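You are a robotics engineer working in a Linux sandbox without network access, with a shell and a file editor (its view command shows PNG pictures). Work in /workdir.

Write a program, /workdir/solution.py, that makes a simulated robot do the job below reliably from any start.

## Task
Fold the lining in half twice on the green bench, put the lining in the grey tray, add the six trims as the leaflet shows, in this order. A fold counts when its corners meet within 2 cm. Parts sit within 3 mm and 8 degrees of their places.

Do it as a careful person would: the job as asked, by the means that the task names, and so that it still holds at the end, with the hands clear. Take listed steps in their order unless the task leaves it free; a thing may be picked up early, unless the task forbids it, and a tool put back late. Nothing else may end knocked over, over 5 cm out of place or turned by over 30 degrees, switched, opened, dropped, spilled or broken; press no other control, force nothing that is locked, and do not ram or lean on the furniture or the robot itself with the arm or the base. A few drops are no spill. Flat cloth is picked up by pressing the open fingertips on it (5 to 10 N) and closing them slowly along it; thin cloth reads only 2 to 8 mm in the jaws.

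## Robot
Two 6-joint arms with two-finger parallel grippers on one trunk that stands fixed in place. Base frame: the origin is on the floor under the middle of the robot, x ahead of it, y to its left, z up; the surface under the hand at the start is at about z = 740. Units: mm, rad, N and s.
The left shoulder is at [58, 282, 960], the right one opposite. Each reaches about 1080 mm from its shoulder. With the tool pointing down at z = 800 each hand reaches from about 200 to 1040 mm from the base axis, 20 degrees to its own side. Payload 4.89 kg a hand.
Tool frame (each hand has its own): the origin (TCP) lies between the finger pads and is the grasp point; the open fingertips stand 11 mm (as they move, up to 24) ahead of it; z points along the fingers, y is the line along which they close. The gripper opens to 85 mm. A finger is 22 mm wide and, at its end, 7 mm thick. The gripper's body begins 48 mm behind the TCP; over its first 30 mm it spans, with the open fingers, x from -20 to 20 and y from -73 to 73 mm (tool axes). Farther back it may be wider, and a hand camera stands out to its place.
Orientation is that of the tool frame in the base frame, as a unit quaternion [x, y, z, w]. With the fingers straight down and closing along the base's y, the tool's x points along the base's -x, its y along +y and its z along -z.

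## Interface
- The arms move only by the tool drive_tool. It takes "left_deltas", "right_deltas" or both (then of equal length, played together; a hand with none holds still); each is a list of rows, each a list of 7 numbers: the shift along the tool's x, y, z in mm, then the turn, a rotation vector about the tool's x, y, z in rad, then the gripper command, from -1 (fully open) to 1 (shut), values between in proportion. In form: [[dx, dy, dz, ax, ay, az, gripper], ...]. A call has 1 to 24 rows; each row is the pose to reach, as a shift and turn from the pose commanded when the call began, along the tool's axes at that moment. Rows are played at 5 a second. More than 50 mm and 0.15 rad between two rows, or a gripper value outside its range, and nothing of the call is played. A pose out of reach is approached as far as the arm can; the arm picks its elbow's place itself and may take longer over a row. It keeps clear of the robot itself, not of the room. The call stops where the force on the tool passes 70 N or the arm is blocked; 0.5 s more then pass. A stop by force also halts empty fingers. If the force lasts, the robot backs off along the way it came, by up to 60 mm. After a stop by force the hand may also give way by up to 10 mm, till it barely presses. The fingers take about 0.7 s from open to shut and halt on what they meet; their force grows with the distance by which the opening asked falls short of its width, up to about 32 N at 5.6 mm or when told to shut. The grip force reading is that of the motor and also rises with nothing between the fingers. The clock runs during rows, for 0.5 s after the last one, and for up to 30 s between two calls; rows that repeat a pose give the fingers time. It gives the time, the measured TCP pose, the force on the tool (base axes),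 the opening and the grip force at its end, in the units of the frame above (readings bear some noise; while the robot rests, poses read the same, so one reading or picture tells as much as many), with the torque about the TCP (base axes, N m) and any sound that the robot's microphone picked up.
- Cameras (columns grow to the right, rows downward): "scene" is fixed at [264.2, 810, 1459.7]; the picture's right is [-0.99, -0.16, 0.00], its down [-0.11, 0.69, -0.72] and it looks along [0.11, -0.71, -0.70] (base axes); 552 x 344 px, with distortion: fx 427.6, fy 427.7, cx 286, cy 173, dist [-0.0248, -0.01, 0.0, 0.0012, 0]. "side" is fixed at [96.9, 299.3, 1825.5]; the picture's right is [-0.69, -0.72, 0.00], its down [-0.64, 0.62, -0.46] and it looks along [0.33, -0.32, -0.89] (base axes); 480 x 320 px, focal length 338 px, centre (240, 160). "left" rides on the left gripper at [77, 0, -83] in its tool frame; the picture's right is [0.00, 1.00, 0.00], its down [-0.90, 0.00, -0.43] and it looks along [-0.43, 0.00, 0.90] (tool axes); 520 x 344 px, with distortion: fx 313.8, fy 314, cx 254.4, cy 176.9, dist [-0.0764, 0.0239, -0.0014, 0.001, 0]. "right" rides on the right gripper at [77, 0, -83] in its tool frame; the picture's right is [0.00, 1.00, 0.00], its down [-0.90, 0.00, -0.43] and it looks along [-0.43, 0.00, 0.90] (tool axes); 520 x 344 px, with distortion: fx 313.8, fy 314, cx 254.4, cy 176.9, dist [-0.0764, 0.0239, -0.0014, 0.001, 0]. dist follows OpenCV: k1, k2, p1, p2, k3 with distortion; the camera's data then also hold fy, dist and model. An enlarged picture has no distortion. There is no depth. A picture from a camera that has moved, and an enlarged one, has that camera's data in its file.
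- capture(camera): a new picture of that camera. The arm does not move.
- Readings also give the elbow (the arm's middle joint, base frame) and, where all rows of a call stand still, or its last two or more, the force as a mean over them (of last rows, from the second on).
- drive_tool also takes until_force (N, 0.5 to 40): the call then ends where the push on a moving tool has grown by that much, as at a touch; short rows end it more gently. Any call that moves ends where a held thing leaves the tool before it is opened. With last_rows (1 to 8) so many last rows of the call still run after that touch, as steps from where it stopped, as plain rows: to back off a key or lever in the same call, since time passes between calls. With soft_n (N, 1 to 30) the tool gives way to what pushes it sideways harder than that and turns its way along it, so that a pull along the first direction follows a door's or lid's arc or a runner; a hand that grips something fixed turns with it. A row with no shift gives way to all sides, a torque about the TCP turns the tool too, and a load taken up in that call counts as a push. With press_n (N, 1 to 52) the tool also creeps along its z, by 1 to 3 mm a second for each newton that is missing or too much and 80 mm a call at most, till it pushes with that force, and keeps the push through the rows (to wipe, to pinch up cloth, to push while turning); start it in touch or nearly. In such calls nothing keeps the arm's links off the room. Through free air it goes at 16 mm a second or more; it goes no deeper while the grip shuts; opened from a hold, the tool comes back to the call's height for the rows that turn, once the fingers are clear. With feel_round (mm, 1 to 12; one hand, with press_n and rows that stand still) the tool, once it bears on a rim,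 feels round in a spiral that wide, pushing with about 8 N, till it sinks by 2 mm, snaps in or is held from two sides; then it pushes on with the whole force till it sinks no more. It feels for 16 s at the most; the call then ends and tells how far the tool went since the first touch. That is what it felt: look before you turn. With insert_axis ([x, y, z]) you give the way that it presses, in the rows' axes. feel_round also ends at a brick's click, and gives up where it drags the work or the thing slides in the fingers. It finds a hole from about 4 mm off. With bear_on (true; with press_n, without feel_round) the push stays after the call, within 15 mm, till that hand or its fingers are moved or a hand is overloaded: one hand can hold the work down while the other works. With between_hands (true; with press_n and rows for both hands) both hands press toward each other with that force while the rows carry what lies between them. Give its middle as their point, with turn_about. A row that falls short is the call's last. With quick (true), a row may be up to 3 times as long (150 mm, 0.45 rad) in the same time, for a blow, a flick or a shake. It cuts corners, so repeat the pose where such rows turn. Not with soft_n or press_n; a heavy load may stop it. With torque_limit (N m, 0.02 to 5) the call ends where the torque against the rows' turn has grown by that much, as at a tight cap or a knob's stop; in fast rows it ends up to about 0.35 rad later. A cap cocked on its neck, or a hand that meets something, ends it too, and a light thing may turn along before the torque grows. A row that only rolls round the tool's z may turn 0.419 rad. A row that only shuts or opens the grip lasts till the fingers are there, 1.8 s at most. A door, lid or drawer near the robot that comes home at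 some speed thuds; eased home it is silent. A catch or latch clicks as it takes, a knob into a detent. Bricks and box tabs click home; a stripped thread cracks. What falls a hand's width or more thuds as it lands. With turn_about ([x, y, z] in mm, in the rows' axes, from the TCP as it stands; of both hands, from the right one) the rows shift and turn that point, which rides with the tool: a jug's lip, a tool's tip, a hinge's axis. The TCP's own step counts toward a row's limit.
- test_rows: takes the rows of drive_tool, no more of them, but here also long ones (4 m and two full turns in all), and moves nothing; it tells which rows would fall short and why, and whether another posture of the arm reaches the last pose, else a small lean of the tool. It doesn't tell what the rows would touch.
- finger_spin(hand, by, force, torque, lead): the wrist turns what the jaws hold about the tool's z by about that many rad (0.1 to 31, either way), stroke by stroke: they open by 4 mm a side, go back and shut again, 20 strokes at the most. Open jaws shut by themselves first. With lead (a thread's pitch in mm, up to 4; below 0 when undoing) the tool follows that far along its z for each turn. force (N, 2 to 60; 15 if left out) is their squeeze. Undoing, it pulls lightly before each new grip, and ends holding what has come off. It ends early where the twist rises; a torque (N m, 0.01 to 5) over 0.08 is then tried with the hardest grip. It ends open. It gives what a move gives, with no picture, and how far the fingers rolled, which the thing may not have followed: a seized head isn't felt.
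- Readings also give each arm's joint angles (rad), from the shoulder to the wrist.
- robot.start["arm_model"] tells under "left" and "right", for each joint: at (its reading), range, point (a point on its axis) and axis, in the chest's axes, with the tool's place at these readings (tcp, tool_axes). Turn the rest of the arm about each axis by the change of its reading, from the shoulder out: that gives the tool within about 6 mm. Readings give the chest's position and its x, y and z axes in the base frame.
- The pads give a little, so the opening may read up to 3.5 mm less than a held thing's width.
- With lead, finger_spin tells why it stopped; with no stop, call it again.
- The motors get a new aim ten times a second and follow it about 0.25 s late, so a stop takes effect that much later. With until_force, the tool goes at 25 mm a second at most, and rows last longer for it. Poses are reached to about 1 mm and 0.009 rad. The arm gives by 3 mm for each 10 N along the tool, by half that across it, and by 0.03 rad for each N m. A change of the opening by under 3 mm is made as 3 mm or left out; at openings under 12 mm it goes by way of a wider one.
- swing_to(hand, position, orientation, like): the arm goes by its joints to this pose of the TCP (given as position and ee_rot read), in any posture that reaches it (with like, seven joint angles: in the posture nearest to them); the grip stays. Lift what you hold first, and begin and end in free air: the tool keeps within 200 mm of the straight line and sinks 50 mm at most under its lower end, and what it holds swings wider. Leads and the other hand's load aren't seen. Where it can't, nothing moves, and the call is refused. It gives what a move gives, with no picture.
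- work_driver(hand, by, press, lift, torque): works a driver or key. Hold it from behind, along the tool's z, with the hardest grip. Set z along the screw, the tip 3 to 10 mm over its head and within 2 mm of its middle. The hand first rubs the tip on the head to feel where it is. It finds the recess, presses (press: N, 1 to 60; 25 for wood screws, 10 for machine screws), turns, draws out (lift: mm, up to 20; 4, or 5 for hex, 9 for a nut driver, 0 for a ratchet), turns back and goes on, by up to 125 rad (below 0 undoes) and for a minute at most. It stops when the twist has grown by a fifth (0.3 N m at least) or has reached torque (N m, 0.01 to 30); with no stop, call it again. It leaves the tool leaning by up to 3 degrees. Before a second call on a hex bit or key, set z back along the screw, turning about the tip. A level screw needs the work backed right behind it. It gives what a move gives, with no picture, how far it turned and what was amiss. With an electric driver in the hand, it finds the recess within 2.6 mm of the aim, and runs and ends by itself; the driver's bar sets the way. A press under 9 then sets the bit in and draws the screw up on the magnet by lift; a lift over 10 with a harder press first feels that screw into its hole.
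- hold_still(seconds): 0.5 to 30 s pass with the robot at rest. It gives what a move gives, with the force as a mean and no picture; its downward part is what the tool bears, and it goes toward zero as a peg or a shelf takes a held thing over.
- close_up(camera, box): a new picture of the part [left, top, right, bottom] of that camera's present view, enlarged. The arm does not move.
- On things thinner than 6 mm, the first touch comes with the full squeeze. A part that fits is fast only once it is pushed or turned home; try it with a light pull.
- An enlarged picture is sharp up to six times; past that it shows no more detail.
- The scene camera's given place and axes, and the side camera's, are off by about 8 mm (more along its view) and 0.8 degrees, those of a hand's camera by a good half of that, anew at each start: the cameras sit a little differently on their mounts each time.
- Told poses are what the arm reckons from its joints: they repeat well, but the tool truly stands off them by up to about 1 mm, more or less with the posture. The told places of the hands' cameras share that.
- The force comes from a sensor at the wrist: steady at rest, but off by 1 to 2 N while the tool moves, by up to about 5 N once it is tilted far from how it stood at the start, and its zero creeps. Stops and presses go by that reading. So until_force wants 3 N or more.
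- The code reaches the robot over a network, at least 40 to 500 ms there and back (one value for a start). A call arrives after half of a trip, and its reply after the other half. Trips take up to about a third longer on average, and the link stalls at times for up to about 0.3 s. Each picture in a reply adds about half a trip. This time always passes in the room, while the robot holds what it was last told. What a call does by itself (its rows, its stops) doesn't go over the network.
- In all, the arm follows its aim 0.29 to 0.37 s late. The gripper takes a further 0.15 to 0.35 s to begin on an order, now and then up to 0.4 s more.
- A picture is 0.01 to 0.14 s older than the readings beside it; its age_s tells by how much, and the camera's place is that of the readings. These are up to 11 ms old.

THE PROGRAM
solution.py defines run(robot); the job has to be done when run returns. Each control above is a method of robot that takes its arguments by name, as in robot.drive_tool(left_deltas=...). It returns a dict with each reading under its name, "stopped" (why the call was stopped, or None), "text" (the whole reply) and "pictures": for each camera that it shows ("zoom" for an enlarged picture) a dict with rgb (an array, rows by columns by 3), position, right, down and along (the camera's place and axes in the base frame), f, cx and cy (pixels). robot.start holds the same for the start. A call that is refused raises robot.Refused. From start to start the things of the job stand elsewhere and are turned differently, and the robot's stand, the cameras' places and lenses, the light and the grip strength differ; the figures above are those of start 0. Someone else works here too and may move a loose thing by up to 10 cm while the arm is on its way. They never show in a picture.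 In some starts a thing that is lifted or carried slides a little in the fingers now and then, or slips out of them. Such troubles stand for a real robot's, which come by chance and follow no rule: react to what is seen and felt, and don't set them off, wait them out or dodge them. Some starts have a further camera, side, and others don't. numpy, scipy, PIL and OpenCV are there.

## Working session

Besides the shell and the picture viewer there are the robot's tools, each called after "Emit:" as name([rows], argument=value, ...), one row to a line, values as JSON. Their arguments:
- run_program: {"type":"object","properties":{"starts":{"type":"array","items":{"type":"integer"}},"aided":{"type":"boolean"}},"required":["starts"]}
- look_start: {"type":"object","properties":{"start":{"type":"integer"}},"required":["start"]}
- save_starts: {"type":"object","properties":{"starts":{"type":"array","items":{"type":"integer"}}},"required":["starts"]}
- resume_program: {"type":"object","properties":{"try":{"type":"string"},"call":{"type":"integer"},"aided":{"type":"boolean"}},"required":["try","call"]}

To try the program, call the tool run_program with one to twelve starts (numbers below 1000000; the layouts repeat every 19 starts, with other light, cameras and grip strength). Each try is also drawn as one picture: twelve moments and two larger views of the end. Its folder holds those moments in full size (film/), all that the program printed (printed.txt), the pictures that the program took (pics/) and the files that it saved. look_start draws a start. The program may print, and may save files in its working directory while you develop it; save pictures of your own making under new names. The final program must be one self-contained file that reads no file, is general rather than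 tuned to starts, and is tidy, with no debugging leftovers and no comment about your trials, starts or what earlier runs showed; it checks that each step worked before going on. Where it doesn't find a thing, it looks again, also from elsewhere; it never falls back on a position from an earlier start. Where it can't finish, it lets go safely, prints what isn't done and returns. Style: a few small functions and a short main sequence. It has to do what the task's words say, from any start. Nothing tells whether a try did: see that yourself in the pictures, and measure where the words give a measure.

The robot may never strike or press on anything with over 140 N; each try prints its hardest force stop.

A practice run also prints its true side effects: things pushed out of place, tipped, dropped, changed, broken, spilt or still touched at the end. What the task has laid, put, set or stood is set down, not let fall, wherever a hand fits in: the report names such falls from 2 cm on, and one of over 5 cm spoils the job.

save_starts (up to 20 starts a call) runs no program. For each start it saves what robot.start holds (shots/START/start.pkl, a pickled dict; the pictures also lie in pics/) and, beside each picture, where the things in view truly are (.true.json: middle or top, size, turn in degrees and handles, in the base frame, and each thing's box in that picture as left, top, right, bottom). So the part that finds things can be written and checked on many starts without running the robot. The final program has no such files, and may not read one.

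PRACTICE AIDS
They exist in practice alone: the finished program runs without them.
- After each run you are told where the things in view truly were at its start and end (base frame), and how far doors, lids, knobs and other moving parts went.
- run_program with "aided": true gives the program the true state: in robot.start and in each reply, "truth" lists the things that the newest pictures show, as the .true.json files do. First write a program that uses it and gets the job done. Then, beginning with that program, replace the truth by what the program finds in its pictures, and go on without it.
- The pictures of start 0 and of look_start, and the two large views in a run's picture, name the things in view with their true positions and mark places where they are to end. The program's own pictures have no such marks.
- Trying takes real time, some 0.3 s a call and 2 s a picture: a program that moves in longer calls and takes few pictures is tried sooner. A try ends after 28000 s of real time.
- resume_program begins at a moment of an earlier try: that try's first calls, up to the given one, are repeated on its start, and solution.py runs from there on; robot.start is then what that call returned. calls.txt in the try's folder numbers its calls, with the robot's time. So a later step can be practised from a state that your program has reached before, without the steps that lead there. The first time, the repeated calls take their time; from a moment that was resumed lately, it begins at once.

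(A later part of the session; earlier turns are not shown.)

```bash
cd /workdir; cat dev/p2_clothsee.py dev/p3_survey.py
```

```text
# ---------------------------------------------------------------- seeing the lining

SIDE = 310.             # of the square lining
MAP_ORIGIN, MAP_SIZE = np.array([100., -950.]), np.array([800., 1400.])


def hsv(rgb, blur=1.):
    return np.moveaxis(cv2.cvtColor(cv2.GaussianBlur(rgb, (0, 0), blur), cv2.COLOR_RGB2HSV).astype(float), -1, 0)


def largest(mask):
    labels, count = ndimage.label(mask)
    return labels == 1 + np.argmax(np.bincount(labels.ravel())[1:]) if count else mask


def is_lining(rgb):
    """The patch that holds the most deep yellow, with its paler sheen."""
    hue, saturation, value = hsv(rgb)
    yellow = ndimage.binary_opening((hue > 16.5) & (hue < 36) & (saturation > 85) & (value > 35), iterations=2)
    labels, _ = ndimage.label(yellow)
    deep = np.bincount(labels[yellow & (saturation > 155) & (hue > 18.5)], minlength=1)
    return (labels == np.argmax(deep)) & (deep.max() > 200)


def warmth(rgb):
    return (rgb[..., 0] - rgb[..., 2]) / (rgb[..., 0] + rgb[..., 2] + 5)


def is_bench(rgb):
    hue, saturation, value = hsv(rgb)
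    return (hue > 45) & (hue < 100) & (saturation > 35) & (value > 15)


class Lining:
    """The lining's outline and corners, from a picture taken above it."""

    def __init__(self, view, z=BENCH + 2):
        self.view, self.plan = view, view.plan(MAP_ORIGIN, MAP_SIZE, z)
        core = is_lining(self.plan)
        self.area, self.whole = 0., False
        if core.sum() < 4000:
            return
        soft = cv2.GaussianBlur(self.plan.astype(np.float32), (0, 0), 1.)
        near = ndimage.distance_transform_edt(~core)
        rim = 0.4 * np.median(soft[core], 0) + 0.6 * np.median(soft[(near > 5) & (near < 12)], 0)
        self.mask = ndimage.binary_fill_holes(largest((warmth(soft) > warmth(rim)) & (near < 15)))
        outline = max(cv2.findContours(self.mask.astype(np.uint8), cv2.RETR_EXTERNAL, cv2.CHAIN_APPROX_NONE)[0], key=len)
        outline = ndimage.gaussian_filter1d(outline[:, 0, ::-1] + MAP_ORIGIN, 1.5, axis=0, mode='wrap')
        run = np.r_[0, np.cumsum(np.linalg.norm(np.diff(outline, axis=0), axis=1))]
        self.outline = np.stack([np.interp(np.arange(run[-1]), run, c) for c in outline.T], -1)
        self.area = float(self.mask.sum())
        self.centre = np.array(ndimage.center_of_mass(self.mask)) + MAP_ORIGIN
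        self.shade = np.log(soft[..., :2].sum(-1) + 1)
        self.whole = np.mean(self.plan[(near > 4) & (near < 8)].max(1) == 0) < 0.002
        middle, _, angle = cv2.minAreaRect(self.outline.astype(np.float32))
        self.middle, self.ahead = np.array(middle), bearing((angle + 45) % 90 - 45)
        self.across = leftward(self.ahead)
        self.size = np.ptp(self.outline @ np.c_[self.ahead, self.across], axis=0)
        self.fill = self.area / self.size.prod()

    def edge(self, start, way):
        """Where the outline is crossed on going from `start` along `way`."""
        along, aside = (self.outline - start) @ way, (self.outline - start) @ leftward(way)
        crossing = np.argsort(np.abs(aside) + 1e3 * (along < 0))[:16]
        return start + way * np.median(along[crossing])

    def corners(self):
        """The outline's tips, the likeliest true corner first."""
        ahead, behind = (np.roll(self.outline, k, 0) - self.outline for k in (-16, 16))
        angle = np.degrees(np.arctan2(ahead[:, 0] * behind[:, 1] - ahead[:, 1] * behind[:, 0],
                                      np.sum(ahead * behind, 1))) % 360
        tips = np.flatnonzero((angle == ndimage.minimum_filter1d(angle, 31, mode='wrap')) & (angle < 140))
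        return sorted((Corner(self, i) for i in tips), key=lambda corner: corner.doubt)


class Corner:
    """A tip of the outline: its place, its two edges, and how unlike a flat corner it is."""

    def __init__(self, lining, index):
        outline, self.index = lining.outline, index
        arms = [outline[(index + way * np.arange(5, 45)) % len(outline)] for way in (1, -1)]
        self.edges = [unit(arm[15:25].mean(0) - arm[:10].mean(0)) for arm in arms]
        self.place = outline[index]
        self.angle = np.degrees(np.arccos(np.clip(self.edges[0] @ self.edges[1], -1, 1)))
        normals = [np.array([-edge[1], edge[0]]) for edge in self.edges]
        self.bend = max(np.abs((arm - arm[:25].mean(0)) @ n).max() for arm, n in zip(arms, normals))
        self.blunt = max(abs((self.place - arm[:25].mean(0)) @ n) for arm, n in zip(arms, normals))
        u, v = np.meshgrid(np.arange(6, 40, 2.), np.arange(6, 40, 2.))
        inside = self.place + u.reshape(-1, 1) * self.edges[0] + v.reshape(-1, 1) * self.edges[1]
        self.uneven = np.std(ndimage.map_coordinates(lining.shade, (inside - MAP_ORIGIN).T, order=1, mode='nearest'))
        self.doubt = np.linalg.norm([(self.angle - 88) / 15, self.bend / 5, self.blunt / 3, self.uneven / 0.04])


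def hanging_tips(view, guess):
    """The rays to the lowest tips of the lining that hangs near `guess`."""
    hue, saturation, _ = hsv(view.rgb, 0.6)
    patch = ndimage.binary_propagation(is_lining(view.rgb), np.ones((3, 3)), (hue > 15) & (hue < 42) & (saturation > 85))
    lowest = (patch * np.arange(len(patch))[:, None]).max(0)
    columns, found = find_peaks(lowest, prominence=4, height=1)
    tips = np.c_[columns, found['peak_heights']]
    per_mm = view.lens[0, 0] / np.linalg.norm(guess - view.place)
    tips = tips[np.linalg.norm(tips - view.pixels(guess), axis=1) < 75 * per_mm]
    if not len(tips):
        raise Failed('the corners of the lining were not seen')
    return view.rays(tips[tips[:, 1] > tips[:, 1].max() - 25 * per_mm])


# ---------------------------------------------------------------- the survey

PARK = {'left': np.array([450., 380., TRAVEL]), 'right': np.array([450., -420., TRAVEL])}
SURVEY = [([480, -60, BENCH], 540, 0, 0), ([630, -40, 800], 450, 0, 10), ([600, 40, 800], 420, 60, 30),
          ([630, -40, 800], 380, 0, 45), ([600, -100, 800], 420, -60, 30), ([520, 80, 780], 430, 0, 25)]


def park(rig, *hands):
    """Straight up, then out of the way."""
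    rig.rise(hands, TRAVEL - 100)
    rig.move({hand: [(PARK[hand], tool())] for hand in hands})


class Bench:
    """Where the bench is bare (or under the lining): a site for folding, and a spot with room to turn the lining."""

    def __init__(self, views):
        plans = [view.plan(MAP_ORIGIN, MAP_SIZE, BENCH, 4.) for view in views]
        bare = np.any([ndimage.binary_opening(is_bench(plan) | is_lining(plan)) for plan in plans], 0)
        bare = ndimage.binary_fill_holes(largest(ndimage.binary_closing(bare, iterations=2)))
        self.clearance = 4 * ndimage.distance_transform_edt(bare)
        self.wall = MAP_ORIGIN[1] + 4 * np.median(np.argmax(bare[80:130], 1))
        for depth in range(360, 300, -8):
            fits = np.argwhere(ndimage.minimum_filter(bare, (depth // 4, 109), mode='constant')) * 4 + MAP_ORIGIN
            fits = fits[(fits[:, 1] > -480) & (fits[:, 1] < 0)]
            if len(fits):
                break
        else:
            raise Failed('there is no room on the bench to spread the lining')
        self.site = fits[fits[:, 1] > fits[:, 1].max() - 10].mean(0)
        roomy = np.argwhere(self.clearance >= min(self.clearance.max(), 228)) * 4 + MAP_ORIGIN
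        self.spot = roomy[np.argmin(np.linalg.norm(roomy - self.site, axis=1))]

    def room(self, xy):
        return ndimage.map_coordinates(self.clearance, (np.reshape(xy, (-1, 2)) - MAP_ORIGIN).T / 4, order=1)

    def reached(self, xy, margin):
        """Whether the right hand can touch the bench there, clear of the robot, the wall and all that stands about."""
        out = xy - SHOULDER['right']
        return 185 < np.linalg.norm(out) < REACH and abs(leftward(unit(out)) @ xy) > 215 and \
            self.room(xy)[0] > 10 and self.room(xy + [max(300 - xy[0], 0), 0])[0] > margin and \
            wrist('right', at(xy, BENCH), tool())[1][1] > self.wall + 85


def survey(rig):
    """Finds how each hand's camera really sits, from its pictures of the leaflet and the tray."""
    park(rig, *HANDS)
    views = []
    for hand in HANDS:
        pictures = []
        for shift in (0, -80, 80):
            pictures += [rig.look_at(hand, np.add(target, [0, shift, 0]), *how).picture for target, *how in SURVEY]
            fix = mount_error(pictures)
            if fix is not None:
                break
        else:
            raise Failed(f'the {hand} camera could not be calibrated')
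        rig.fix[hand] = fix
        views += [View(picture, fix) for picture in pictures]
        if hand == 'right':
            views += [rig.look_at(hand, at([x, -500], BENCH), 540) for x in (620, 470)]
        else:
            park(rig, hand)
    return Bench(views)


def find_lining(rig, guess):
    """Looks from above until the whole lining is in the middle of the picture."""
    rig.rise(HANDS, TRAVEL - 100)
    if rig.place('left')[1] < 250:
        park(rig, 'left')
    elsewhere = [np.array(xy, float) for xy in ([450, -450], [450, -100], [600, -550], [450, 100])]
    for _ in range(8):
        spot = np.clip(guess + [70, 0], [440, -560], [700, 60])
        lining = Lining(rig.look_at('right', at(spot, BENCH), 520))
        if lining.area and lining.whole and np.linalg.norm(lining.centre - guess) < 70:
            return lining
        if not lining.area and not elsewhere:
            break
        guess = lining.centre if lining.area else elsewhere.pop(0)
    raise Failed('the lining was not found')
```

```bash
cd /workdir; cat dev/p4_spread.py dev/p5_fold.py
```

```text
# ---------------------------------------------------------------- spreading the lining

SIGN = {'left': 1, 'right': -1}
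INSET = 13.             # the lining is pinched this far from its edge


def touch_down(rig, hand, spot, axes, force):
    """Presses the shut fingertips on the cloth."""
    rig.opening[hand] = 0
    rig.move({hand: [by_tips(spot + height * Z, axes) for height in (160, 40)]})
    rig.go(hand, *by_tips(spot + 4 * Z, axes), step=10)
    rig.press({hand: [[0] * 7] * 8}, force)


def slide(rig, start, end):
    """The right hand draws the cloth from `start` to `end` under its fingertips."""
    axes = max((off_body('right', at(xy, BENCH), tool())[1] for xy in (start, (start + end) / 2, end)), key=lambda a: a[2, 2])
    touch_down(rig, 'right', at(start, BENCH), axes, 7)
    rig.go('right', *by_tips(at(end, rig.tips('right')[2]), axes), step=11 if axes[2, 2] < -0.99 else 8, press_n=7)
    rig.shift(['right'], 60 * Z, step=25)


def pulls(bench, lining, corner, longest):
    """The (start, end, swerve) of the outward pulls at that tip of the lining for which there is room."""
    away = heading(unit(-sum(corner.edges)) + unit(corner.place - lining.centre))
    for swerve in range(-60, 61, 10):
        for length in np.arange(30, longest + 1, 10):
            start = corner.place + (18 + length / 12) * unit(sum(corner.edges))
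            end = start + length * bearing(away + swerve)
            if not bench.reached(start, 30) or not bench.reached(end, 60) or np.linalg.norm(end - SHOULDER['right']) < 220:
                break
            yield start, end, swerve


def opening_pull(bench, lining, pulled):
    """The start and end of the pull most likely to open the lining; tips near `pulled` have just had one."""
    options = []
    for corner in lining.corners():
        wanted = np.clip(260 - np.linalg.norm(corner.place - lining.centre), 40, 150) * (1.4 if lining.area < 55000 else 1)
        for start, end, swerve in pulls(bench, lining, corner, wanted):
            fresh = 0.1 if min((np.linalg.norm(start - last) for last in pulled), default=99) < 45 else 1
            roomy = 1 + np.clip((bench.spot - lining.centre) @ unit(end - start) / 300, -0.5, 0.5)
            worth = fresh * roomy * np.linalg.norm(end - start) * np.cos(np.radians(swerve)) / (1 + corner.doubt / 3)
            options.append((-worth, *start, *end))
    if not options:
        raise Failed('no corner of the lining is within reach')
    return np.reshape(min(options)[1:], (2, 2))


def awkwardness(bench, middle, ahead):
    """By how much the ends of the lining's middle line lie beyond the hands' easy reach."""
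    misses = [3 * (abs(heading(ahead)) - 45)]
    for hand in HANDS:
        xy = middle + SIGN[hand] * leftward(ahead) * (SIDE / 2 - INSET)
        out = xy - SHOULDER[hand]
        misses += [300 - np.linalg.norm(out), np.linalg.norm(out) - 850, 255 - abs(leftward(unit(out)) @ xy),
                   70 - bench.room(xy)[0], bench.wall + 85 - wrist(hand, at(xy, BENCH), tool())[1][1]]
    return np.maximum(misses, 0).sum()


def towing_pull(bench, lining, ahead):
    """The start and end of the pull that best brings the flat lining within reach; it follows like a trailer."""
    options = []
    for corner in lining.corners():
        for start, end, swerve in pulls(bench, lining, corner, 180) if corner.doubt < 2 else ():
            length, way = np.linalg.norm(end - start), heading(end - start)
            skew = (heading(start - lining.middle) - way + 180) % 360 - 180
            rest = 2 * np.degrees(np.arctan(np.tan(np.radians(skew / 2)) * np.exp(-length / 270)))
            middle = end - np.linalg.norm(start - lining.middle) * bearing(way + rest)
            cost = sum(awkwardness(bench, middle + off, bearing(heading(ahead) + rest - skew + more))
                       for off, more in (([15, 0], 4), ([-15, 0], -4), ([0, 15], 0), ([0, -15], 0)))
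            options.append((cost / 4 + length / 20 + abs(swerve) / 10, *start, *end))
    return np.reshape(min(options)[1:], (2, 2)) if options else opening_pull(bench, lining, [])


def way_to_fold(bench, lining):
    """The handiest direction across a middle line whose ends both lie flat, and how deep its corners are tucked."""
    ways = []
    for ahead in (lining.ahead, lining.across, -lining.ahead, -lining.across):
        along, aside = ((lining.outline - lining.middle) @ np.c_[ahead, leftward(ahead)]).T
        inside = np.minimum(np.ptp(along) / 2 - np.abs(along), np.ptp(aside) / 2 - np.abs(aside))
        if np.abs(lining.size - SIDE - 6).max() < 9 and lining.fill > 0.8 and inside[np.abs(along) < 50].max() < 10:
            cost = awkwardness(bench, lining.middle, ahead) + inside[along > 0].max() + abs(heading(ahead)) / 10
            ways.append((cost, inside.max(), *ahead))
    return (np.array(min(ways)[2:]), min(ways)[1]) if ways else (None, np.inf)


def drape(rig, xy, way, path):
    """The right hand pinches the cloth up at `xy`, carries it through the (place, height) of `path` and lets go."""
    axes = tool(half_turn(heading(way)))
    pinch(rig, {'right': (xy, off_body('right', at(xy, BENCH), axes)[1])}, 30.)
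    rig.move({'right': [off_body('right', at(place, BENCH + height), axes) for place, height in path]}, step=20)
    put_down(rig)


def open_tuck(rig, bench, lining):
    """Lifts the fold of the largest tucked corner, so that the corner falls open; tells whether there was one."""
    square = [lining.middle + (a * lining.ahead * lining.size[0] + b * lining.across * lining.size[1]) / 2
              for a in (1, -1) for b in (1, -1)]
    inward = max((lining.outline[np.argmin(np.linalg.norm(lining.outline - tip, axis=1))] - tip for tip in square),
                 key=np.linalg.norm)
    depth, inward = np.linalg.norm(inward), unit(inward)
    xy = min(square, key=lambda tip: tip @ inward) + inward * (depth + 20)
    if depth < 25 or lining.area < 0.7 * SIDE ** 2 or not bench.reached(xy, 50):
        return False
    drape(rig, xy, inward, [(xy + inward * 10, 40), (xy + inward * (depth / 2 + 20), depth + 60),
                            (xy + inward * (depth + 45), depth / 2 + 10), (xy + inward * (depth + 35), 14)])
    return True


def unfold(rig, bench):
    """Lets the lining hang from its far edge, so that all its folds fall open, and lays it on the bench again."""
    lining = find_lining(rig, bench.site)
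    xy = lining.edge(lining.centre, X[:2]) - 25 * X[:2]
    drape(rig, xy, X[:2], [(xy, 370)] + [(bench.spot + [x, 0], height) for x, height in ((-120, 360), (-60, 270), (150, 14))])


def spread_out(rig, bench):
    """Pulls the lining flat by its tips and within reach; a corner that stays tucked under falls open in the fold."""
    lining, pulled, idle, tows = find_lining(rig, bench.spot), [], 0, 0
    for _ in range(20):
        ahead, tucked = way_to_fold(bench, lining)
        flat = ahead is not None and (tucked < 7 or idle > 1) and tucked < V['tuck']
        if flat and awkwardness(bench, lining.middle, ahead) <= 4 * tows:
            return lining, ahead
        area, guess, tows = lining.area, lining.centre, tows + flat
        try:
            if not flat and idle > 1 and open_tuck(rig, bench, lining):
                pulled, idle = [], -1
            else:
                start, end = towing_pull(bench, lining, ahead) if flat else opening_pull(bench, lining, pulled[-2:])
                slide(rig, start, end)
                pulled, guess = pulled + [end], guess + (end - start) / 2
        except Failed:
            put_down(rig)
        lining = find_lining(rig, guess)
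        idle = 0 if lining.area > area + 2500 else idle + 1
    raise Failed('the lining could not be spread flat')


# ---------------------------------------------------------------- taking cloth

def pinch(rig, poses, opening, drift=0.):
    """Presses the open fingertips on the cloth and closes them slowly along it; a pose is (place, axes).

    With a drift of 1 or -1, one finger stays where it is and the other one goes all the way.
    """
    openings = [opening] * 8 + [*np.linspace(opening, 0, int(opening / 4) + 2)[1:], 0, 0, 0]
    for force in (7, 10, 10):
        rig.opening.update(dict.fromkeys(poses, opening))
        for heights, step in (((200, 30) if force == 7 else (30,), 48), ((3,), 8)):
            rig.move({hand: [by_tips(at(xy, BENCH + h), axes) for h in heights] for hand, (xy, axes) in poses.items()}, step=step)
        rig.press({hand: [[0, drift * (opening - now) / 2, 0, 0, 0, 0, now] for now in openings] for hand in poses}, force)
        rig.grip(poses, 0, 0)
        note('pressed')
        poses = {hand: pose for hand, pose in poses.items() if rig.gap(hand) < 0.8}
        if not poses:
            return
        rig.shift(poses, 25 * Z)
    raise Failed('the lining could not be pinched up')


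def holding(rig, hands):
    if min(rig.gap(hand) for hand in hands) < 0.8:
        raise Failed('the lining is not in the fingers')


def put_down(rig):
    """Lowers whatever cloth the hands still hold, lets go of it and draws the hands back."""
    shut = [hand for hand in HANDS if rig.opening[hand] < 15]
    held = [hand for hand in shut if rig.gap(hand) > 0.8]
    drop = min((rig.tips(hand)[2] - BENCH - 15 for hand in held), default=0)
    with suppress(Failed):
        if drop > 80:
            rig.shift(held, -Z * (drop - 80), step=30)
        if drop > 3:
            rig.shift(held, -Z * min(drop, 80), until_force=5)
    with suppress(Failed):
        if shut:
            rig.grip(shut, 10, 20, 30, 30, 30)
    close = np.linalg.norm(rig.place('left') - rig.place('right')) < 260
    for hand, other in (HANDS, HANDS[::-1]):
        with suppress(Failed):
            if rig.place(hand)[2] < TRAVEL - 120:
                apart = unit((rig.place(hand) - rig.place(other)) * [1, 1, 0]) * 50 * close
                back = rig.place(hand) - 45 * rig.axes(hand)[:, 2]
                rig.move({hand: [(back, None), (back + apart + 50 * Z, None)]}, step=15)


# ---------------------------------------------------------------- folding the lining

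V = dict(depth=25., tip=-4, away=(-75, 0, 50), glide=[(215, 148, 0), (135, 118, 3), (40, 32, 10), (0, 8, 10)], speed=20, tuck=999, lift=(53, -58, 132), swing=32, tilt=60, azimuth=-100, ll=6, over=10, slack=9, a1=30, h3=12, regrip=44, sweep=((20, 10), (55, 7)))


def first_fold(rig, bench, lining, ahead):
    """Lifts the lining by the ends of its middle line and drapes it towards the robot; tells where the crease ends."""
    sides = {hand: lining.edge(lining.middle, SIGN[hand] * leftward(ahead)) for hand in HANDS}
    half = np.linalg.norm(sides['left'] - sides['right']) / 2
    pinch(rig, {hand: (side - SIGN[hand] * leftward(ahead) * INSET - 2 * ahead, tool(heading(ahead) - 90 * SIGN[hand]))
                for hand, side in sides.items()}, 42.)
    crease = np.array([max(370, bench.site[0] - 115), bench.site[1]])

    def poses(hand, *way):
        return [off_body(hand, at(crease + [x, SIGN[hand] * (half - INSET)], BENCH + height),
                         turn(Y, -trail * (hand == 'right')) @ tool(-90 * SIGN[hand])) for x, height, trail in way]

    rig.move({hand: [(rig.place(hand) + 155 * Z, None), *poses(hand, V['glide'][0])] for hand in HANDS}, step=15)
    rig.wait(1.5)
    holding(rig, HANDS)
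    note('hang')
    rig.move({hand: poses(hand, *V['glide'][1:]) for hand in HANDS}, step=V['speed'])
    end = rig.tips('left')[:2]
    rig.grip(HANDS, 8, 14, 24, 24, 24)
    rig.move({hand: [(rig.place(hand) - rig.axes(hand)[:, 2] * 45, None)] for hand in HANDS}, step=8)
    return end


def is_strip(lining):
    return abs(lining.size[0] - SIDE / 2) < 20 and abs(lining.size[1] - SIDE - 5) < 20 and lining.fill > 0.85


def raise_end(rig, end):
    """The right hand takes the standing crease at its left end and lifts it; tells where the two corners stand out."""
    rig.opening['right'] = V['regrip']
    rig.move({'right': [by_tips(at(end, BENCH + height), tool(90)) for height in (150, 30)]})
    rig.go('right', *by_tips(at(end, BENCH + 5), tool(90)), step=8)
    rig.grip(['right'], *np.linspace(V['regrip'], 0, 8)[1:], 0, 0, 0)
    holding(rig, ['right'])
    lift = [by_tips(at(end, BENCH) + np.multiply(V['lift'], [k * k, k * k, k]),
                    turn(Y, -20 * k) @ turn(X, V['swing'] * k) @ tool(90)) for k in (1 / 3, 2 / 3, 1)]
    for attempt in range(3):
        rig.move({'right': lift[1::-1] + lift[1:] if attempt else lift}, step=10)
        holding(rig, ['right'])
        corner, parted = sight_corners(rig)
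        if parted < 18:
            break
    return corner


def sight_corners(rig):
    """Where the raised corners are, seen from two sides, and how far they have parted."""
    top = rig.tips('right') - INSET * rig.axes('right')[:, 0]
    guess = top + 135 * rig.axes('right')[:, 2]
    rig.opening['left'] = 60
    rig.go('left', guess + [0, 150, 190], tool(45, -25))
    places, rays, parted = [], [], 0
    for aside in (-15, 115):
        rig.go('left', guess + [aside, 75, 125], tool(90, -42))
        rig.wait()
        view = rig.look('left')
        tips = hanging_tips(view, guess)
        places, rays = places + [view.place], rays + [unit(tips.mean(0))]
        parted = max(parted, np.linalg.norm(np.ptp(tips, axis=0)) * np.linalg.norm(guess - view.place))
    corner, miss = meeting(places, rays)
    note('corner', corner, round(miss), round(parted), top)
    if miss > 12 or abs(np.linalg.norm(corner - top) - 140) > 25:
        raise Failed('the corners of the lining were not found')
    return corner, parted


def take_corners(rig, corner):
    """The left hand takes both layers beside the raised corners; tells how far from the corners it holds them."""
    top = rig.tips('right') - INSET * rig.axes('right')[:, 0]
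    pointing = at(bearing(V['azimuth']) * np.sin(np.radians(V['tilt'])), -np.cos(np.radians(V['tilt'])))

    def grasp(back):
        down = unit(corner - top)
        up = -unit(down - pointing * (down @ pointing))
        return by_tips(corner - 30 * down + pointing * (20 - back), np.c_[up, np.cross(pointing, up), pointing])

    rig.go('left', *grasp(45), step=30)
    rig.go('left', *grasp(0), step=8)
    rig.grip(['left'], *np.linspace(60, 0, 10)[1:], 0, 0, 0)
    holding(rig, HANDS)
    note('held', rig)
    return np.abs((corner - rig.tips('left')) @ rig.axes('left'))[[0, 2]]


def second_fold(rig, bench, strip, inset):
    """Draws the strip towards the tray by its held end, and lays this end on the other."""
    width = np.linalg.norm(rig.tips('left') - rig.tips('right')) - 3

    def tips(xy, height, over, trail, ahead=X[:2], slack=0):
        """Both hands' fingertips and axes; `over` is how far the end has been turned over, in degrees."""
        square = turn(Z, heading(ahead))
        return {'left': (at(xy, BENCH + height), square @ turn(Y, V['ll']) @ turn(X, trail) @ tool()),
                'right': (at(xy - ahead * (width - slack), BENCH + height + 2),
                          square @ turn(Y, np.interp(over, [135, 170], [-22, -15])) @ tool(90 - over))}

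    def carry(*stages):
        rig.move({hand: [by_tips(*stage[hand]) for stage in stages] for hand in HANDS}, step=12)
        holding(rig, HANDS)

    x = strip.edge(strip.middle, strip.ahead)[0] - inset[0]
    tail = np.array([x + inset[0], np.clip(-200, *bench.site[1] + [-40, 25])])
    start = {hand: (rig.tips(hand), rig.axes(hand)) for hand in HANDS}
    level = tips(np.array([x, start['right'][0][1] + 20]), 115, 55, -30)
    stages = []
    for k in np.linspace(0.2, 1, 5):
        mixed = {hand: start[hand][0] * (1 - k) + level[hand][0] * k for hand in HANDS}
        mixed['left'] = mixed['right'] + unit(mixed['left'] - mixed['right']) * width
        stages.append({hand: (mixed[hand], blend(start[hand][1], level[hand][1], k)) for hand in HANDS})
    carry(*stages, tips(np.array([x, tail[1] + 170]), 150, 70, -15), tips(np.array([x, tail[1] + 150]), 185, 85, -2))
    rig.wait(1)
    seen = Lining(rig.look('left'))
    corner = min(seen.corners(), key=lambda c: np.linalg.norm(c.place - tail)) if seen.area else None
    if corner is None or np.linalg.norm(corner.place - tail) > 45:
        raise Failed('the other end of the lining was not seen')
    ahead = max((unit(corner.place - seen.outline[(corner.index + k) % len(seen.outline)]) for k in (-90, 90)), key=lambda v: v[0])
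    back = leftward(ahead)
    goal = corner.place - ahead * inset[0] + back * (inset[1] + V['over'])
    note('tail', corner.place, heading(ahead), width, inset)
    trail = next(t for t in range(V['a1'], -1, -3) if t < 3 or np.linalg.norm(
        wrist('left', *by_tips(*tips(goal, 12, 180, t, ahead)['left']))[0][:2] - SHOULDER['left']) < REACH)
    carry(tips(goal + back * 130, 140, 100, 5, ahead), tips(goal + back * 65, 100, 135, trail / 2, ahead, V['slack'] / 2),
          tips(goal + back * 12, 42, 170, trail, ahead, V['slack']), tips(goal, V['h3'], 180, trail, ahead, V['slack']))
    note('down', rig)
    rig.grip(['right'], 8, 14, 20, 20, 20)
    out = -unit(rig.axes('right')[:, 2] + 0.2 * at(ahead, 0))
    rig.shift(['right'], 45 * out, step=6)
    rig.shift(['right'], 60 * Z)
    rig.go('right', *off_body('right', rig.tips('right') + V['away'], rig.axes('right')))
    rig.shift(['right'], 120 * Z)
    rig.grip(['left'], 8, 14, 20, 20, 20)
    rig.move({'left': [by_tips(*tips(goal - back * way, height, 180, 0, ahead)['left']) for way, height in V['sweep']]}, step=5)
    rig.shift(['left'], 40 * Z, step=10)
    rig.move({'left': [(rig.place('left') + [20, 30, 80], None), (rig.place('left') + [40, 300, 200], tool())]})
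    return corner.place + (back - ahead) * SIDE / 4


def is_packet(lining):
    return np.abs(lining.size - SIDE / 2 - 5).max() < 16 and lining.fill > 0.88


def put_in_tray(rig, packet, home, back):
    """Gathers the packet's spine between the fingers and draws it over the tray's wall, to lie at `home`."""
    spine = packet.edge(packet.middle, packet.across)
    depth, opening = V['depth'], V['depth'] + 10.
    axes = tool(heading(packet.ahead))
    pinch(rig, {'left': (spine + packet.across * (opening / 2 - depth), turn(at(packet.ahead, 0), V['tip']) @ axes)}, opening, -1)
    held = rig.tips('left')[:2]
    end, square = home + back * (packet.size[1] / 2 - depth + 8), tool(heading(back) - 90)
    rig.move({'left': [by_tips(at(held + packet.across * far, BENCH + height), axes) for far, height in ((5, 25), (25, 50))] +
              [by_tips(at(end - back * short, BENCH + height), square) for short, height in ((150, 50), (40, 42), (0, 16))]}, step=12)
    holding(rig, ['left'])
    rig.grip(['left'], 8, 14, 20, 26, 26, 26)
    rig.shift(['left'], 80 * Z, step=15)


def smooth_top(rig, packet, floor):
    """Strokes the top layer away from the spine until its edge comes level with the layers below."""
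    back, ahead = packet.across, packet.ahead
    mark = packet.edge(packet.edge(packet.middle - 30 * back, ahead) - 25 * ahead, -back)
    touch_down(rig, 'left', at(mark + 45 * back, floor + 2), tool(heading(back)), 5)
    steps = np.arange(-16, 16, 0.5)
    strip = np.array([[at(mark - back * step + ahead * aside, floor + 2) for aside in range(-8, 9)] for step in steps])
    edges = []
    while len(edges) < 6:
        view = rig.look('left')
        uv = view.pixels(strip).astype(np.float32)
        yellow = warmth(cv2.remap(view.rgb, uv[..., 0], uv[..., 1], cv2.INTER_LINEAR).mean(1))
        edges.append(steps[np.sum(yellow > (yellow[:6].mean() + yellow[-4:].mean()) / 2) - 1])
        note('edge', edges[-1])
        if edges[-1] > edges[0] + 2:
            break
        rig.shift(['left'], at(-5 * back - ahead, 0), step=3, press_n=5)
    rig.shift(['left'], 60 * Z, step=15)
```

```bash
cd /workdir; cat dev/e44.py dev/dbg.py; cat tmp/res; cat dev/check.py
```

```text
trace('find_lining', 'first_fold', 'raise_end', 'take_corners', 'second_fold', 'put_in_tray', 'survey', 'put_down', 'opening_pull', 'towing_pull', 'way_to_fold', 'open_tuck', 'unfold', 'smooth_top', state=('pinch', 'slide'))
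def run(robot):
    n = layout(robot); force = {1: 'strip', 5: 'packet', 6: 'strip', 14: 'tray'}.get(n); V.update(tuck=25 if n in (4, 17, 11, 16) else 999); log('VARIANT', force, V['tuck'])
    rig = Rig(robot); bench = survey(rig); keep(rig, bench); log('site', bench.site, 'spot', bench.spot, 'wall', bench.wall)
    tray = [t for t in truth('grey tray', robot.start) if 'top' in t] or [t for t in truth('grey tray') if 'top' in t]
    for attempt in range(2):
      try:
        if attempt: put_down(rig); unfold(rig, bench)
        lining, ahead = spread_out(rig, bench); tlog('RESULT flat')
        end = first_fold(rig, bench, lining, ahead)
        strip = find_lining(rig, end + [60, -140]); tlog('RESULT strip ' + str(is_strip(strip)))
        if not is_strip(strip) or (force == 'strip' and not attempt): continue
        middle = second_fold(rig, bench, strip, take_corners(rig, raise_end(rig, end)))
        packet = find_lining(rig, middle); park(rig, 'right'); rel('RESULT packet ' + _short(packet).split('[\'')[0])
        if not is_packet(packet) or (force == 'packet' and not attempt): continue
        home = np.array(tray[0]['top'][:2])
        put_in_tray(rig, packet, home, Y[:2])
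        packet = Lining(rig.look_at('left', at(home + [50, 0], BENCH), 350), 750); rel('RESULT tray ' + _short(packet).split('[\'')[0])
        smooth_top(rig, packet, 746)
        packet = Lining(rig.look_at('left', at(home + [50, 0], BENCH), 350), 750); rel('RESULT smooth ' + _short(packet).split('[\'')[0])
        return
      except Failed as e:
        log('RESULT FAILED', e, st(rig)); rig.look('left'); rig.look('right')
      except Exception as e:
        import traceback; log('RESULT CRASH', traceback.format_exc()[-300:]); return


import pickle, time, functools, os
np.set_printoptions(precision=1, suppress=True, linewidth=200)
_log = open('log.txt', 'a'); _t0 = time.time(); _n = [0]; _calls = [0]; _rig = [None]
def log(*a): print(*a, file=_log, flush=True)
def truth(name, state=None):
    return [t for t in (state or _last[0]).get('truth') or [] if t['name'] == name]
_last = [{}]
def st(rig, hands=HANDS):
    return ' '.join(f"{h[0]}{rig.place(h)} F{rig.force(h)} g{rig.gap(h)}/{rig.state[h + '_grip_force']}" for h in hands)
class _Robot:
    def __init__(s, r): s._r = r; s.start = _last[0] = r.start; s.Refused = r.Refused
    def __getattr__(s, k):
        def f(**kw):
            _calls[0] += 1
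            r = getattr(s._r, k)(**kw)
            if r.get('truth'): _last[0] = r
            if k in ('capture', 'close_up'):
                _n[0] += 1
                cam = kw['camera']
                pickle.dump({'r': r, 'fix': _rig[0].fix.get(cam) if _rig[0] else None, 'hand': cam}, open(f's{_n[0]:03d}_{cam[0]}.pkl', 'wb'))
                cv2.imwrite(f's{_n[0]:03d}_{cam[0]}.png', next(iter(r['pictures'].values()))['rgb'][:, :, ::-1])
            elif k != 'test_rows':
                extra = [l for l in r['text'].split('\n') if not any(w in l for w in ('_position', '_ee_rot', '_force', '_torque', '_gap', 'joint', 'elbow', 'chest', 'clock', 'mean force', 'stops so far', 'hardest press'))]
                extra = [l[:260] for l in extra + [l for l in r['text'].split('\n') if 'short' in l or 'reach' in l or 'other arm' in l] if 'stopped in' not in l]
                if r.get('stopped') or extra: log(f"    !call {_calls[0]} {k} {[(a, b) for a, b in kw.items() if 'deltas' not in a]} stopped={str(r.get('stopped'))[:75]} {extra}")
            return r
        return f
_init = Rig.__init__
def _rinit(s, robot):
    _init(s, _Robot(robot)); _rig[0] = s
Rig.__init__ = _rinit
def _short(a):
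    if isinstance(a, (Rig, Bench)): return ''
    if isinstance(a, Corner): return f'C{a.place} d{a.doubt:.1f}'
    if isinstance(a, Lining):
        t = truth('lining')
        return f"L area {a.area / 9.6e4:.2f} c{a.centre} size{a.size} fill {a.fill:.3f} rot {heading(a.ahead):.0f} {[_short(c) for c in a.corners()[:4]]}" + (f" TRUE {[[int(x) for x in c] for c in t[0]['own_corners']]} open {t[0]['lies_open']}" if t else '')
    if isinstance(a, dict): return str({k: _short(v) for k, v in a.items()})
    if isinstance(a, (tuple, list)): return '(' + ' '.join(_short(v) for v in a) + ')'
    if isinstance(a, np.ndarray) and a.size > 6: return ''
    if isinstance(a, float): return f'{a:.1f}'
    if hasattr(a, '__dict__'): return type(a).__name__ + str({k: _short(v) for k, v in a.__dict__.items() if isinstance(v, (float, int, str, np.ndarray)) and np.size(v) < 7})
    return str(a)
def trace(*names, state=()):
    for name in names + tuple(state):
        def wrap(f, name=name):
            def g(*a, **k):
                c = _calls[0]
                try: r = f(*a, **k)
                except Failed as e: log(f'{name} FAILED {e}'); raise
                rig = _rig[0]
                log(f"[{c}-{_calls[0]} s{_n[0]} t{rig.state['clock']:.0f} r{time.time() - _t0:.0f}] {name} {' '.join(_short(x) for x in a)} {_short(k) if k else ''} -> {_short(r) if r is not None else ''}", st(rig) if name in state else '')
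                return r
            return g
        if name in globals(): globals()[name] = wrap(globals()[name])
def keep(rig, bench, **more):
    pickle.dump(dict(fix=rig.fix, bench=bench.__dict__, **more), open('keep.pkl', 'wb'))
def restore(rig, run):
    import glob
    k = pickle.load(open(glob.glob(f'/workdir/runs/{run}/keep.pkl')[0], 'rb'))
    rig.fix = k['fix']; b = Bench.__new__(Bench); b.__dict__.update(k['bench'])
    for h in HANDS: rig.opening[h] = 0. if rig.state[h + '_grip_force'] > 8 else rig.gap(h)
    return b
def variant(table, name):
    import fcntl
    with open(f'/workdir/tmp/count_{name}', 'a+') as f:
        fcntl.flock(f, fcntl.LOCK_EX); f.seek(0); n = len(f.read()); f.write('x')
    v = table[n % len(table)]; log('VARIANT', n, v); return v
def tcorners():
    return np.array(truth('lining')[0]['own_corners'])
def tlog(tag):
    t = truth('lining')[0]; c = tcorners()
    log(tag, [[int(x) for x in p] for p in c], 'sides', [int(np.linalg.norm(c[i] - c[i - 1])) for i in range(4)], 'open', t['lies_open'], 'top', t['top_z'], {k: v for k, v in t.items() if k not in ('name', 'centre', 'corners', 'top_z', 'own_corners', 'lies_open', 'box')})

def spread():
    c = tcorners(); return int(max(np.linalg.norm(a - b) for a in c for b in c))
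def rel(tag):
    c = tcorners(); log('REL', tag, [[int(x) for x in p] for p in c - c.mean(0)], 'at', c.mean(0).astype(int), 'spread', spread(), 'top', truth('lining')[0]['top_z'])
TN = {'webbing roll': 'small webbing roll', 'thread cone': 'small thread cone', 'zip tape roll': 'zip tape roll', 'bobbin': 'wound bobbin', 'buckle': 'strap buckle', 'tray': 'grey tray'}
def _sight(s):
    t = [t for t in truth(TN[s.shape.name]) if 'centre' in t]
    t = min(t, key=lambda t: np.linalg.norm(t['centre'] - s.middle)) if t else None
    return f"<{s.shape.name[:3]} {s.score:.2f} {s.middle} t{s.tilt:.0f}" + (f" err{s.middle - t['centre']} t{t['tilt']}>" if t else ' unseen>')
def note(tag, *a):
    rig = _rig[0]
    if tag in ('guess', 'grasp', 'again', 'gripped', 'inhand', 'aside', 'seat', 'tray', 'down2', 'felt', 'seated', 'failed'):
        return log(f"  [{_calls[0]} s{_n[0]} t{rig.state['clock']:.0f}] {tag}", *[_sight(x) if isinstance(x, Sighting) else round(x, 2) if isinstance(x, float) else ' | '.join(l for l in x.split('\n') if not re.match(r'(left|right|chest|clock)', l))[:400] if isinstance(x, str) else x for x in a])
    if tag in ('free', 'pressed'): log('  NOTE', tag, st(rig))
    elif tag == 'spine':
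        rig.look('left'); rel('spine ' + st(rig, ['left']))
    elif tag == 'edge': rel(f'edge {a[0]} ' + st(rig, ['left']))
    elif tag == 'hang':
        rig.look('left'); log('  NOTE hang', [[int(x) for x in c - rig.tips('left') * [1, 0, 1]] for c in tcorners()])
    elif tag in ('held', 'down'):
        rig.look('left'); c = tcorners(); k = np.argsort(np.linalg.norm(c - rig.tips('left'), axis=1))
        log('  NOTE', tag, [(c[i] - rig.tips('left')) @ rig.axes('left') for i in k[:2]], st(rig))
    else: log('  NOTE', tag, *a, 'TRUE', [[int(x) for x in p] for p in tcorners()] if truth('lining') else '')
def layout(robot):
    import json, glob
    mine = {t['name']: np.array(t['centre']) for t in robot.start['truth'] if 'centre' in t}
    def far(n):
        things = json.load(open(glob.glob(f'/workdir/shots/{n}/**/*scene*.true.json', recursive=True)[0]))['things']
        return sum(np.linalg.norm(mine[t['name']] - t['centre']) for t in things if t['name'] in ('lining', 'zip tape roll') and t['name'] in mine)
    return min(range(19), key=far)
def survey_left(rig):
    park(rig, *HANDS)
    pictures = [rig.look_at('left', np.array(target, float), *how).picture for target, *how in SURVEY]
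    rig.fix['left'] = mount_error(pictures); pickle.dump(dict(fix=rig.fix), open('keep.pkl', 'wb'))
    return [View(p, rig.fix['left']) for p in pictures]
#!/bin/bash
for d in /workdir/runs/$1_*; do echo == ${d##*start} $(grep VARIANT $d/log.txt | cut -c9-) acts: $(grep -E "\] (opening_pull|towing_pull|unfold|open_tuck.*True)|FAILED" $d/log.txt | sed -E 's/.*\] open_tuck.*/u/; s/.*\] unfold.*/U/; s/.*\] opening_pull.*/p/; s/.*\] towing_pull.*/T/; s/.*\] square_up.*/Q/; s/.*lay_out.*True.*/F/; s/.*lay_out.*False.*/C/; s/.*FAILED.*/x/' | tr -d '\n'); grep RESULT $d/log.txt | grep -v "RESULT spread" | sed -E 's/ +/ /g; s/L area [0-9.]+ c\[[^]]*\]//; s/(strip \w+|flat) .*sides/\1/; s/(REL )?RESULT//' | cut -c1-170; done
import dis, builtins, types, sys, os, ast
os.chdir('/workdir/tmp'); src = open('/workdir/solution.py').read(); code = compile(src, 'solution.py', 'exec'); g = {'__name__': 'x'}; exec(code, g)
def walk(c):
    for i in dis.get_instructions(c):
        if i.opname == 'LOAD_GLOBAL' and i.argval not in g and not hasattr(builtins, i.argval): print('UNDEFINED', i.argval, 'in', c.co_name)
    for k in c.co_consts:
        if isinstance(k, types.CodeType): walk(k)
walk(code)
names = [n.name for n in ast.parse(src).body if isinstance(n, (ast.FunctionDef, ast.ClassDef))]
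print('checked', len(src.split('\n')), 'lines', 'DUPLICATES', {n for n in names if names.count(n) > 1})
```

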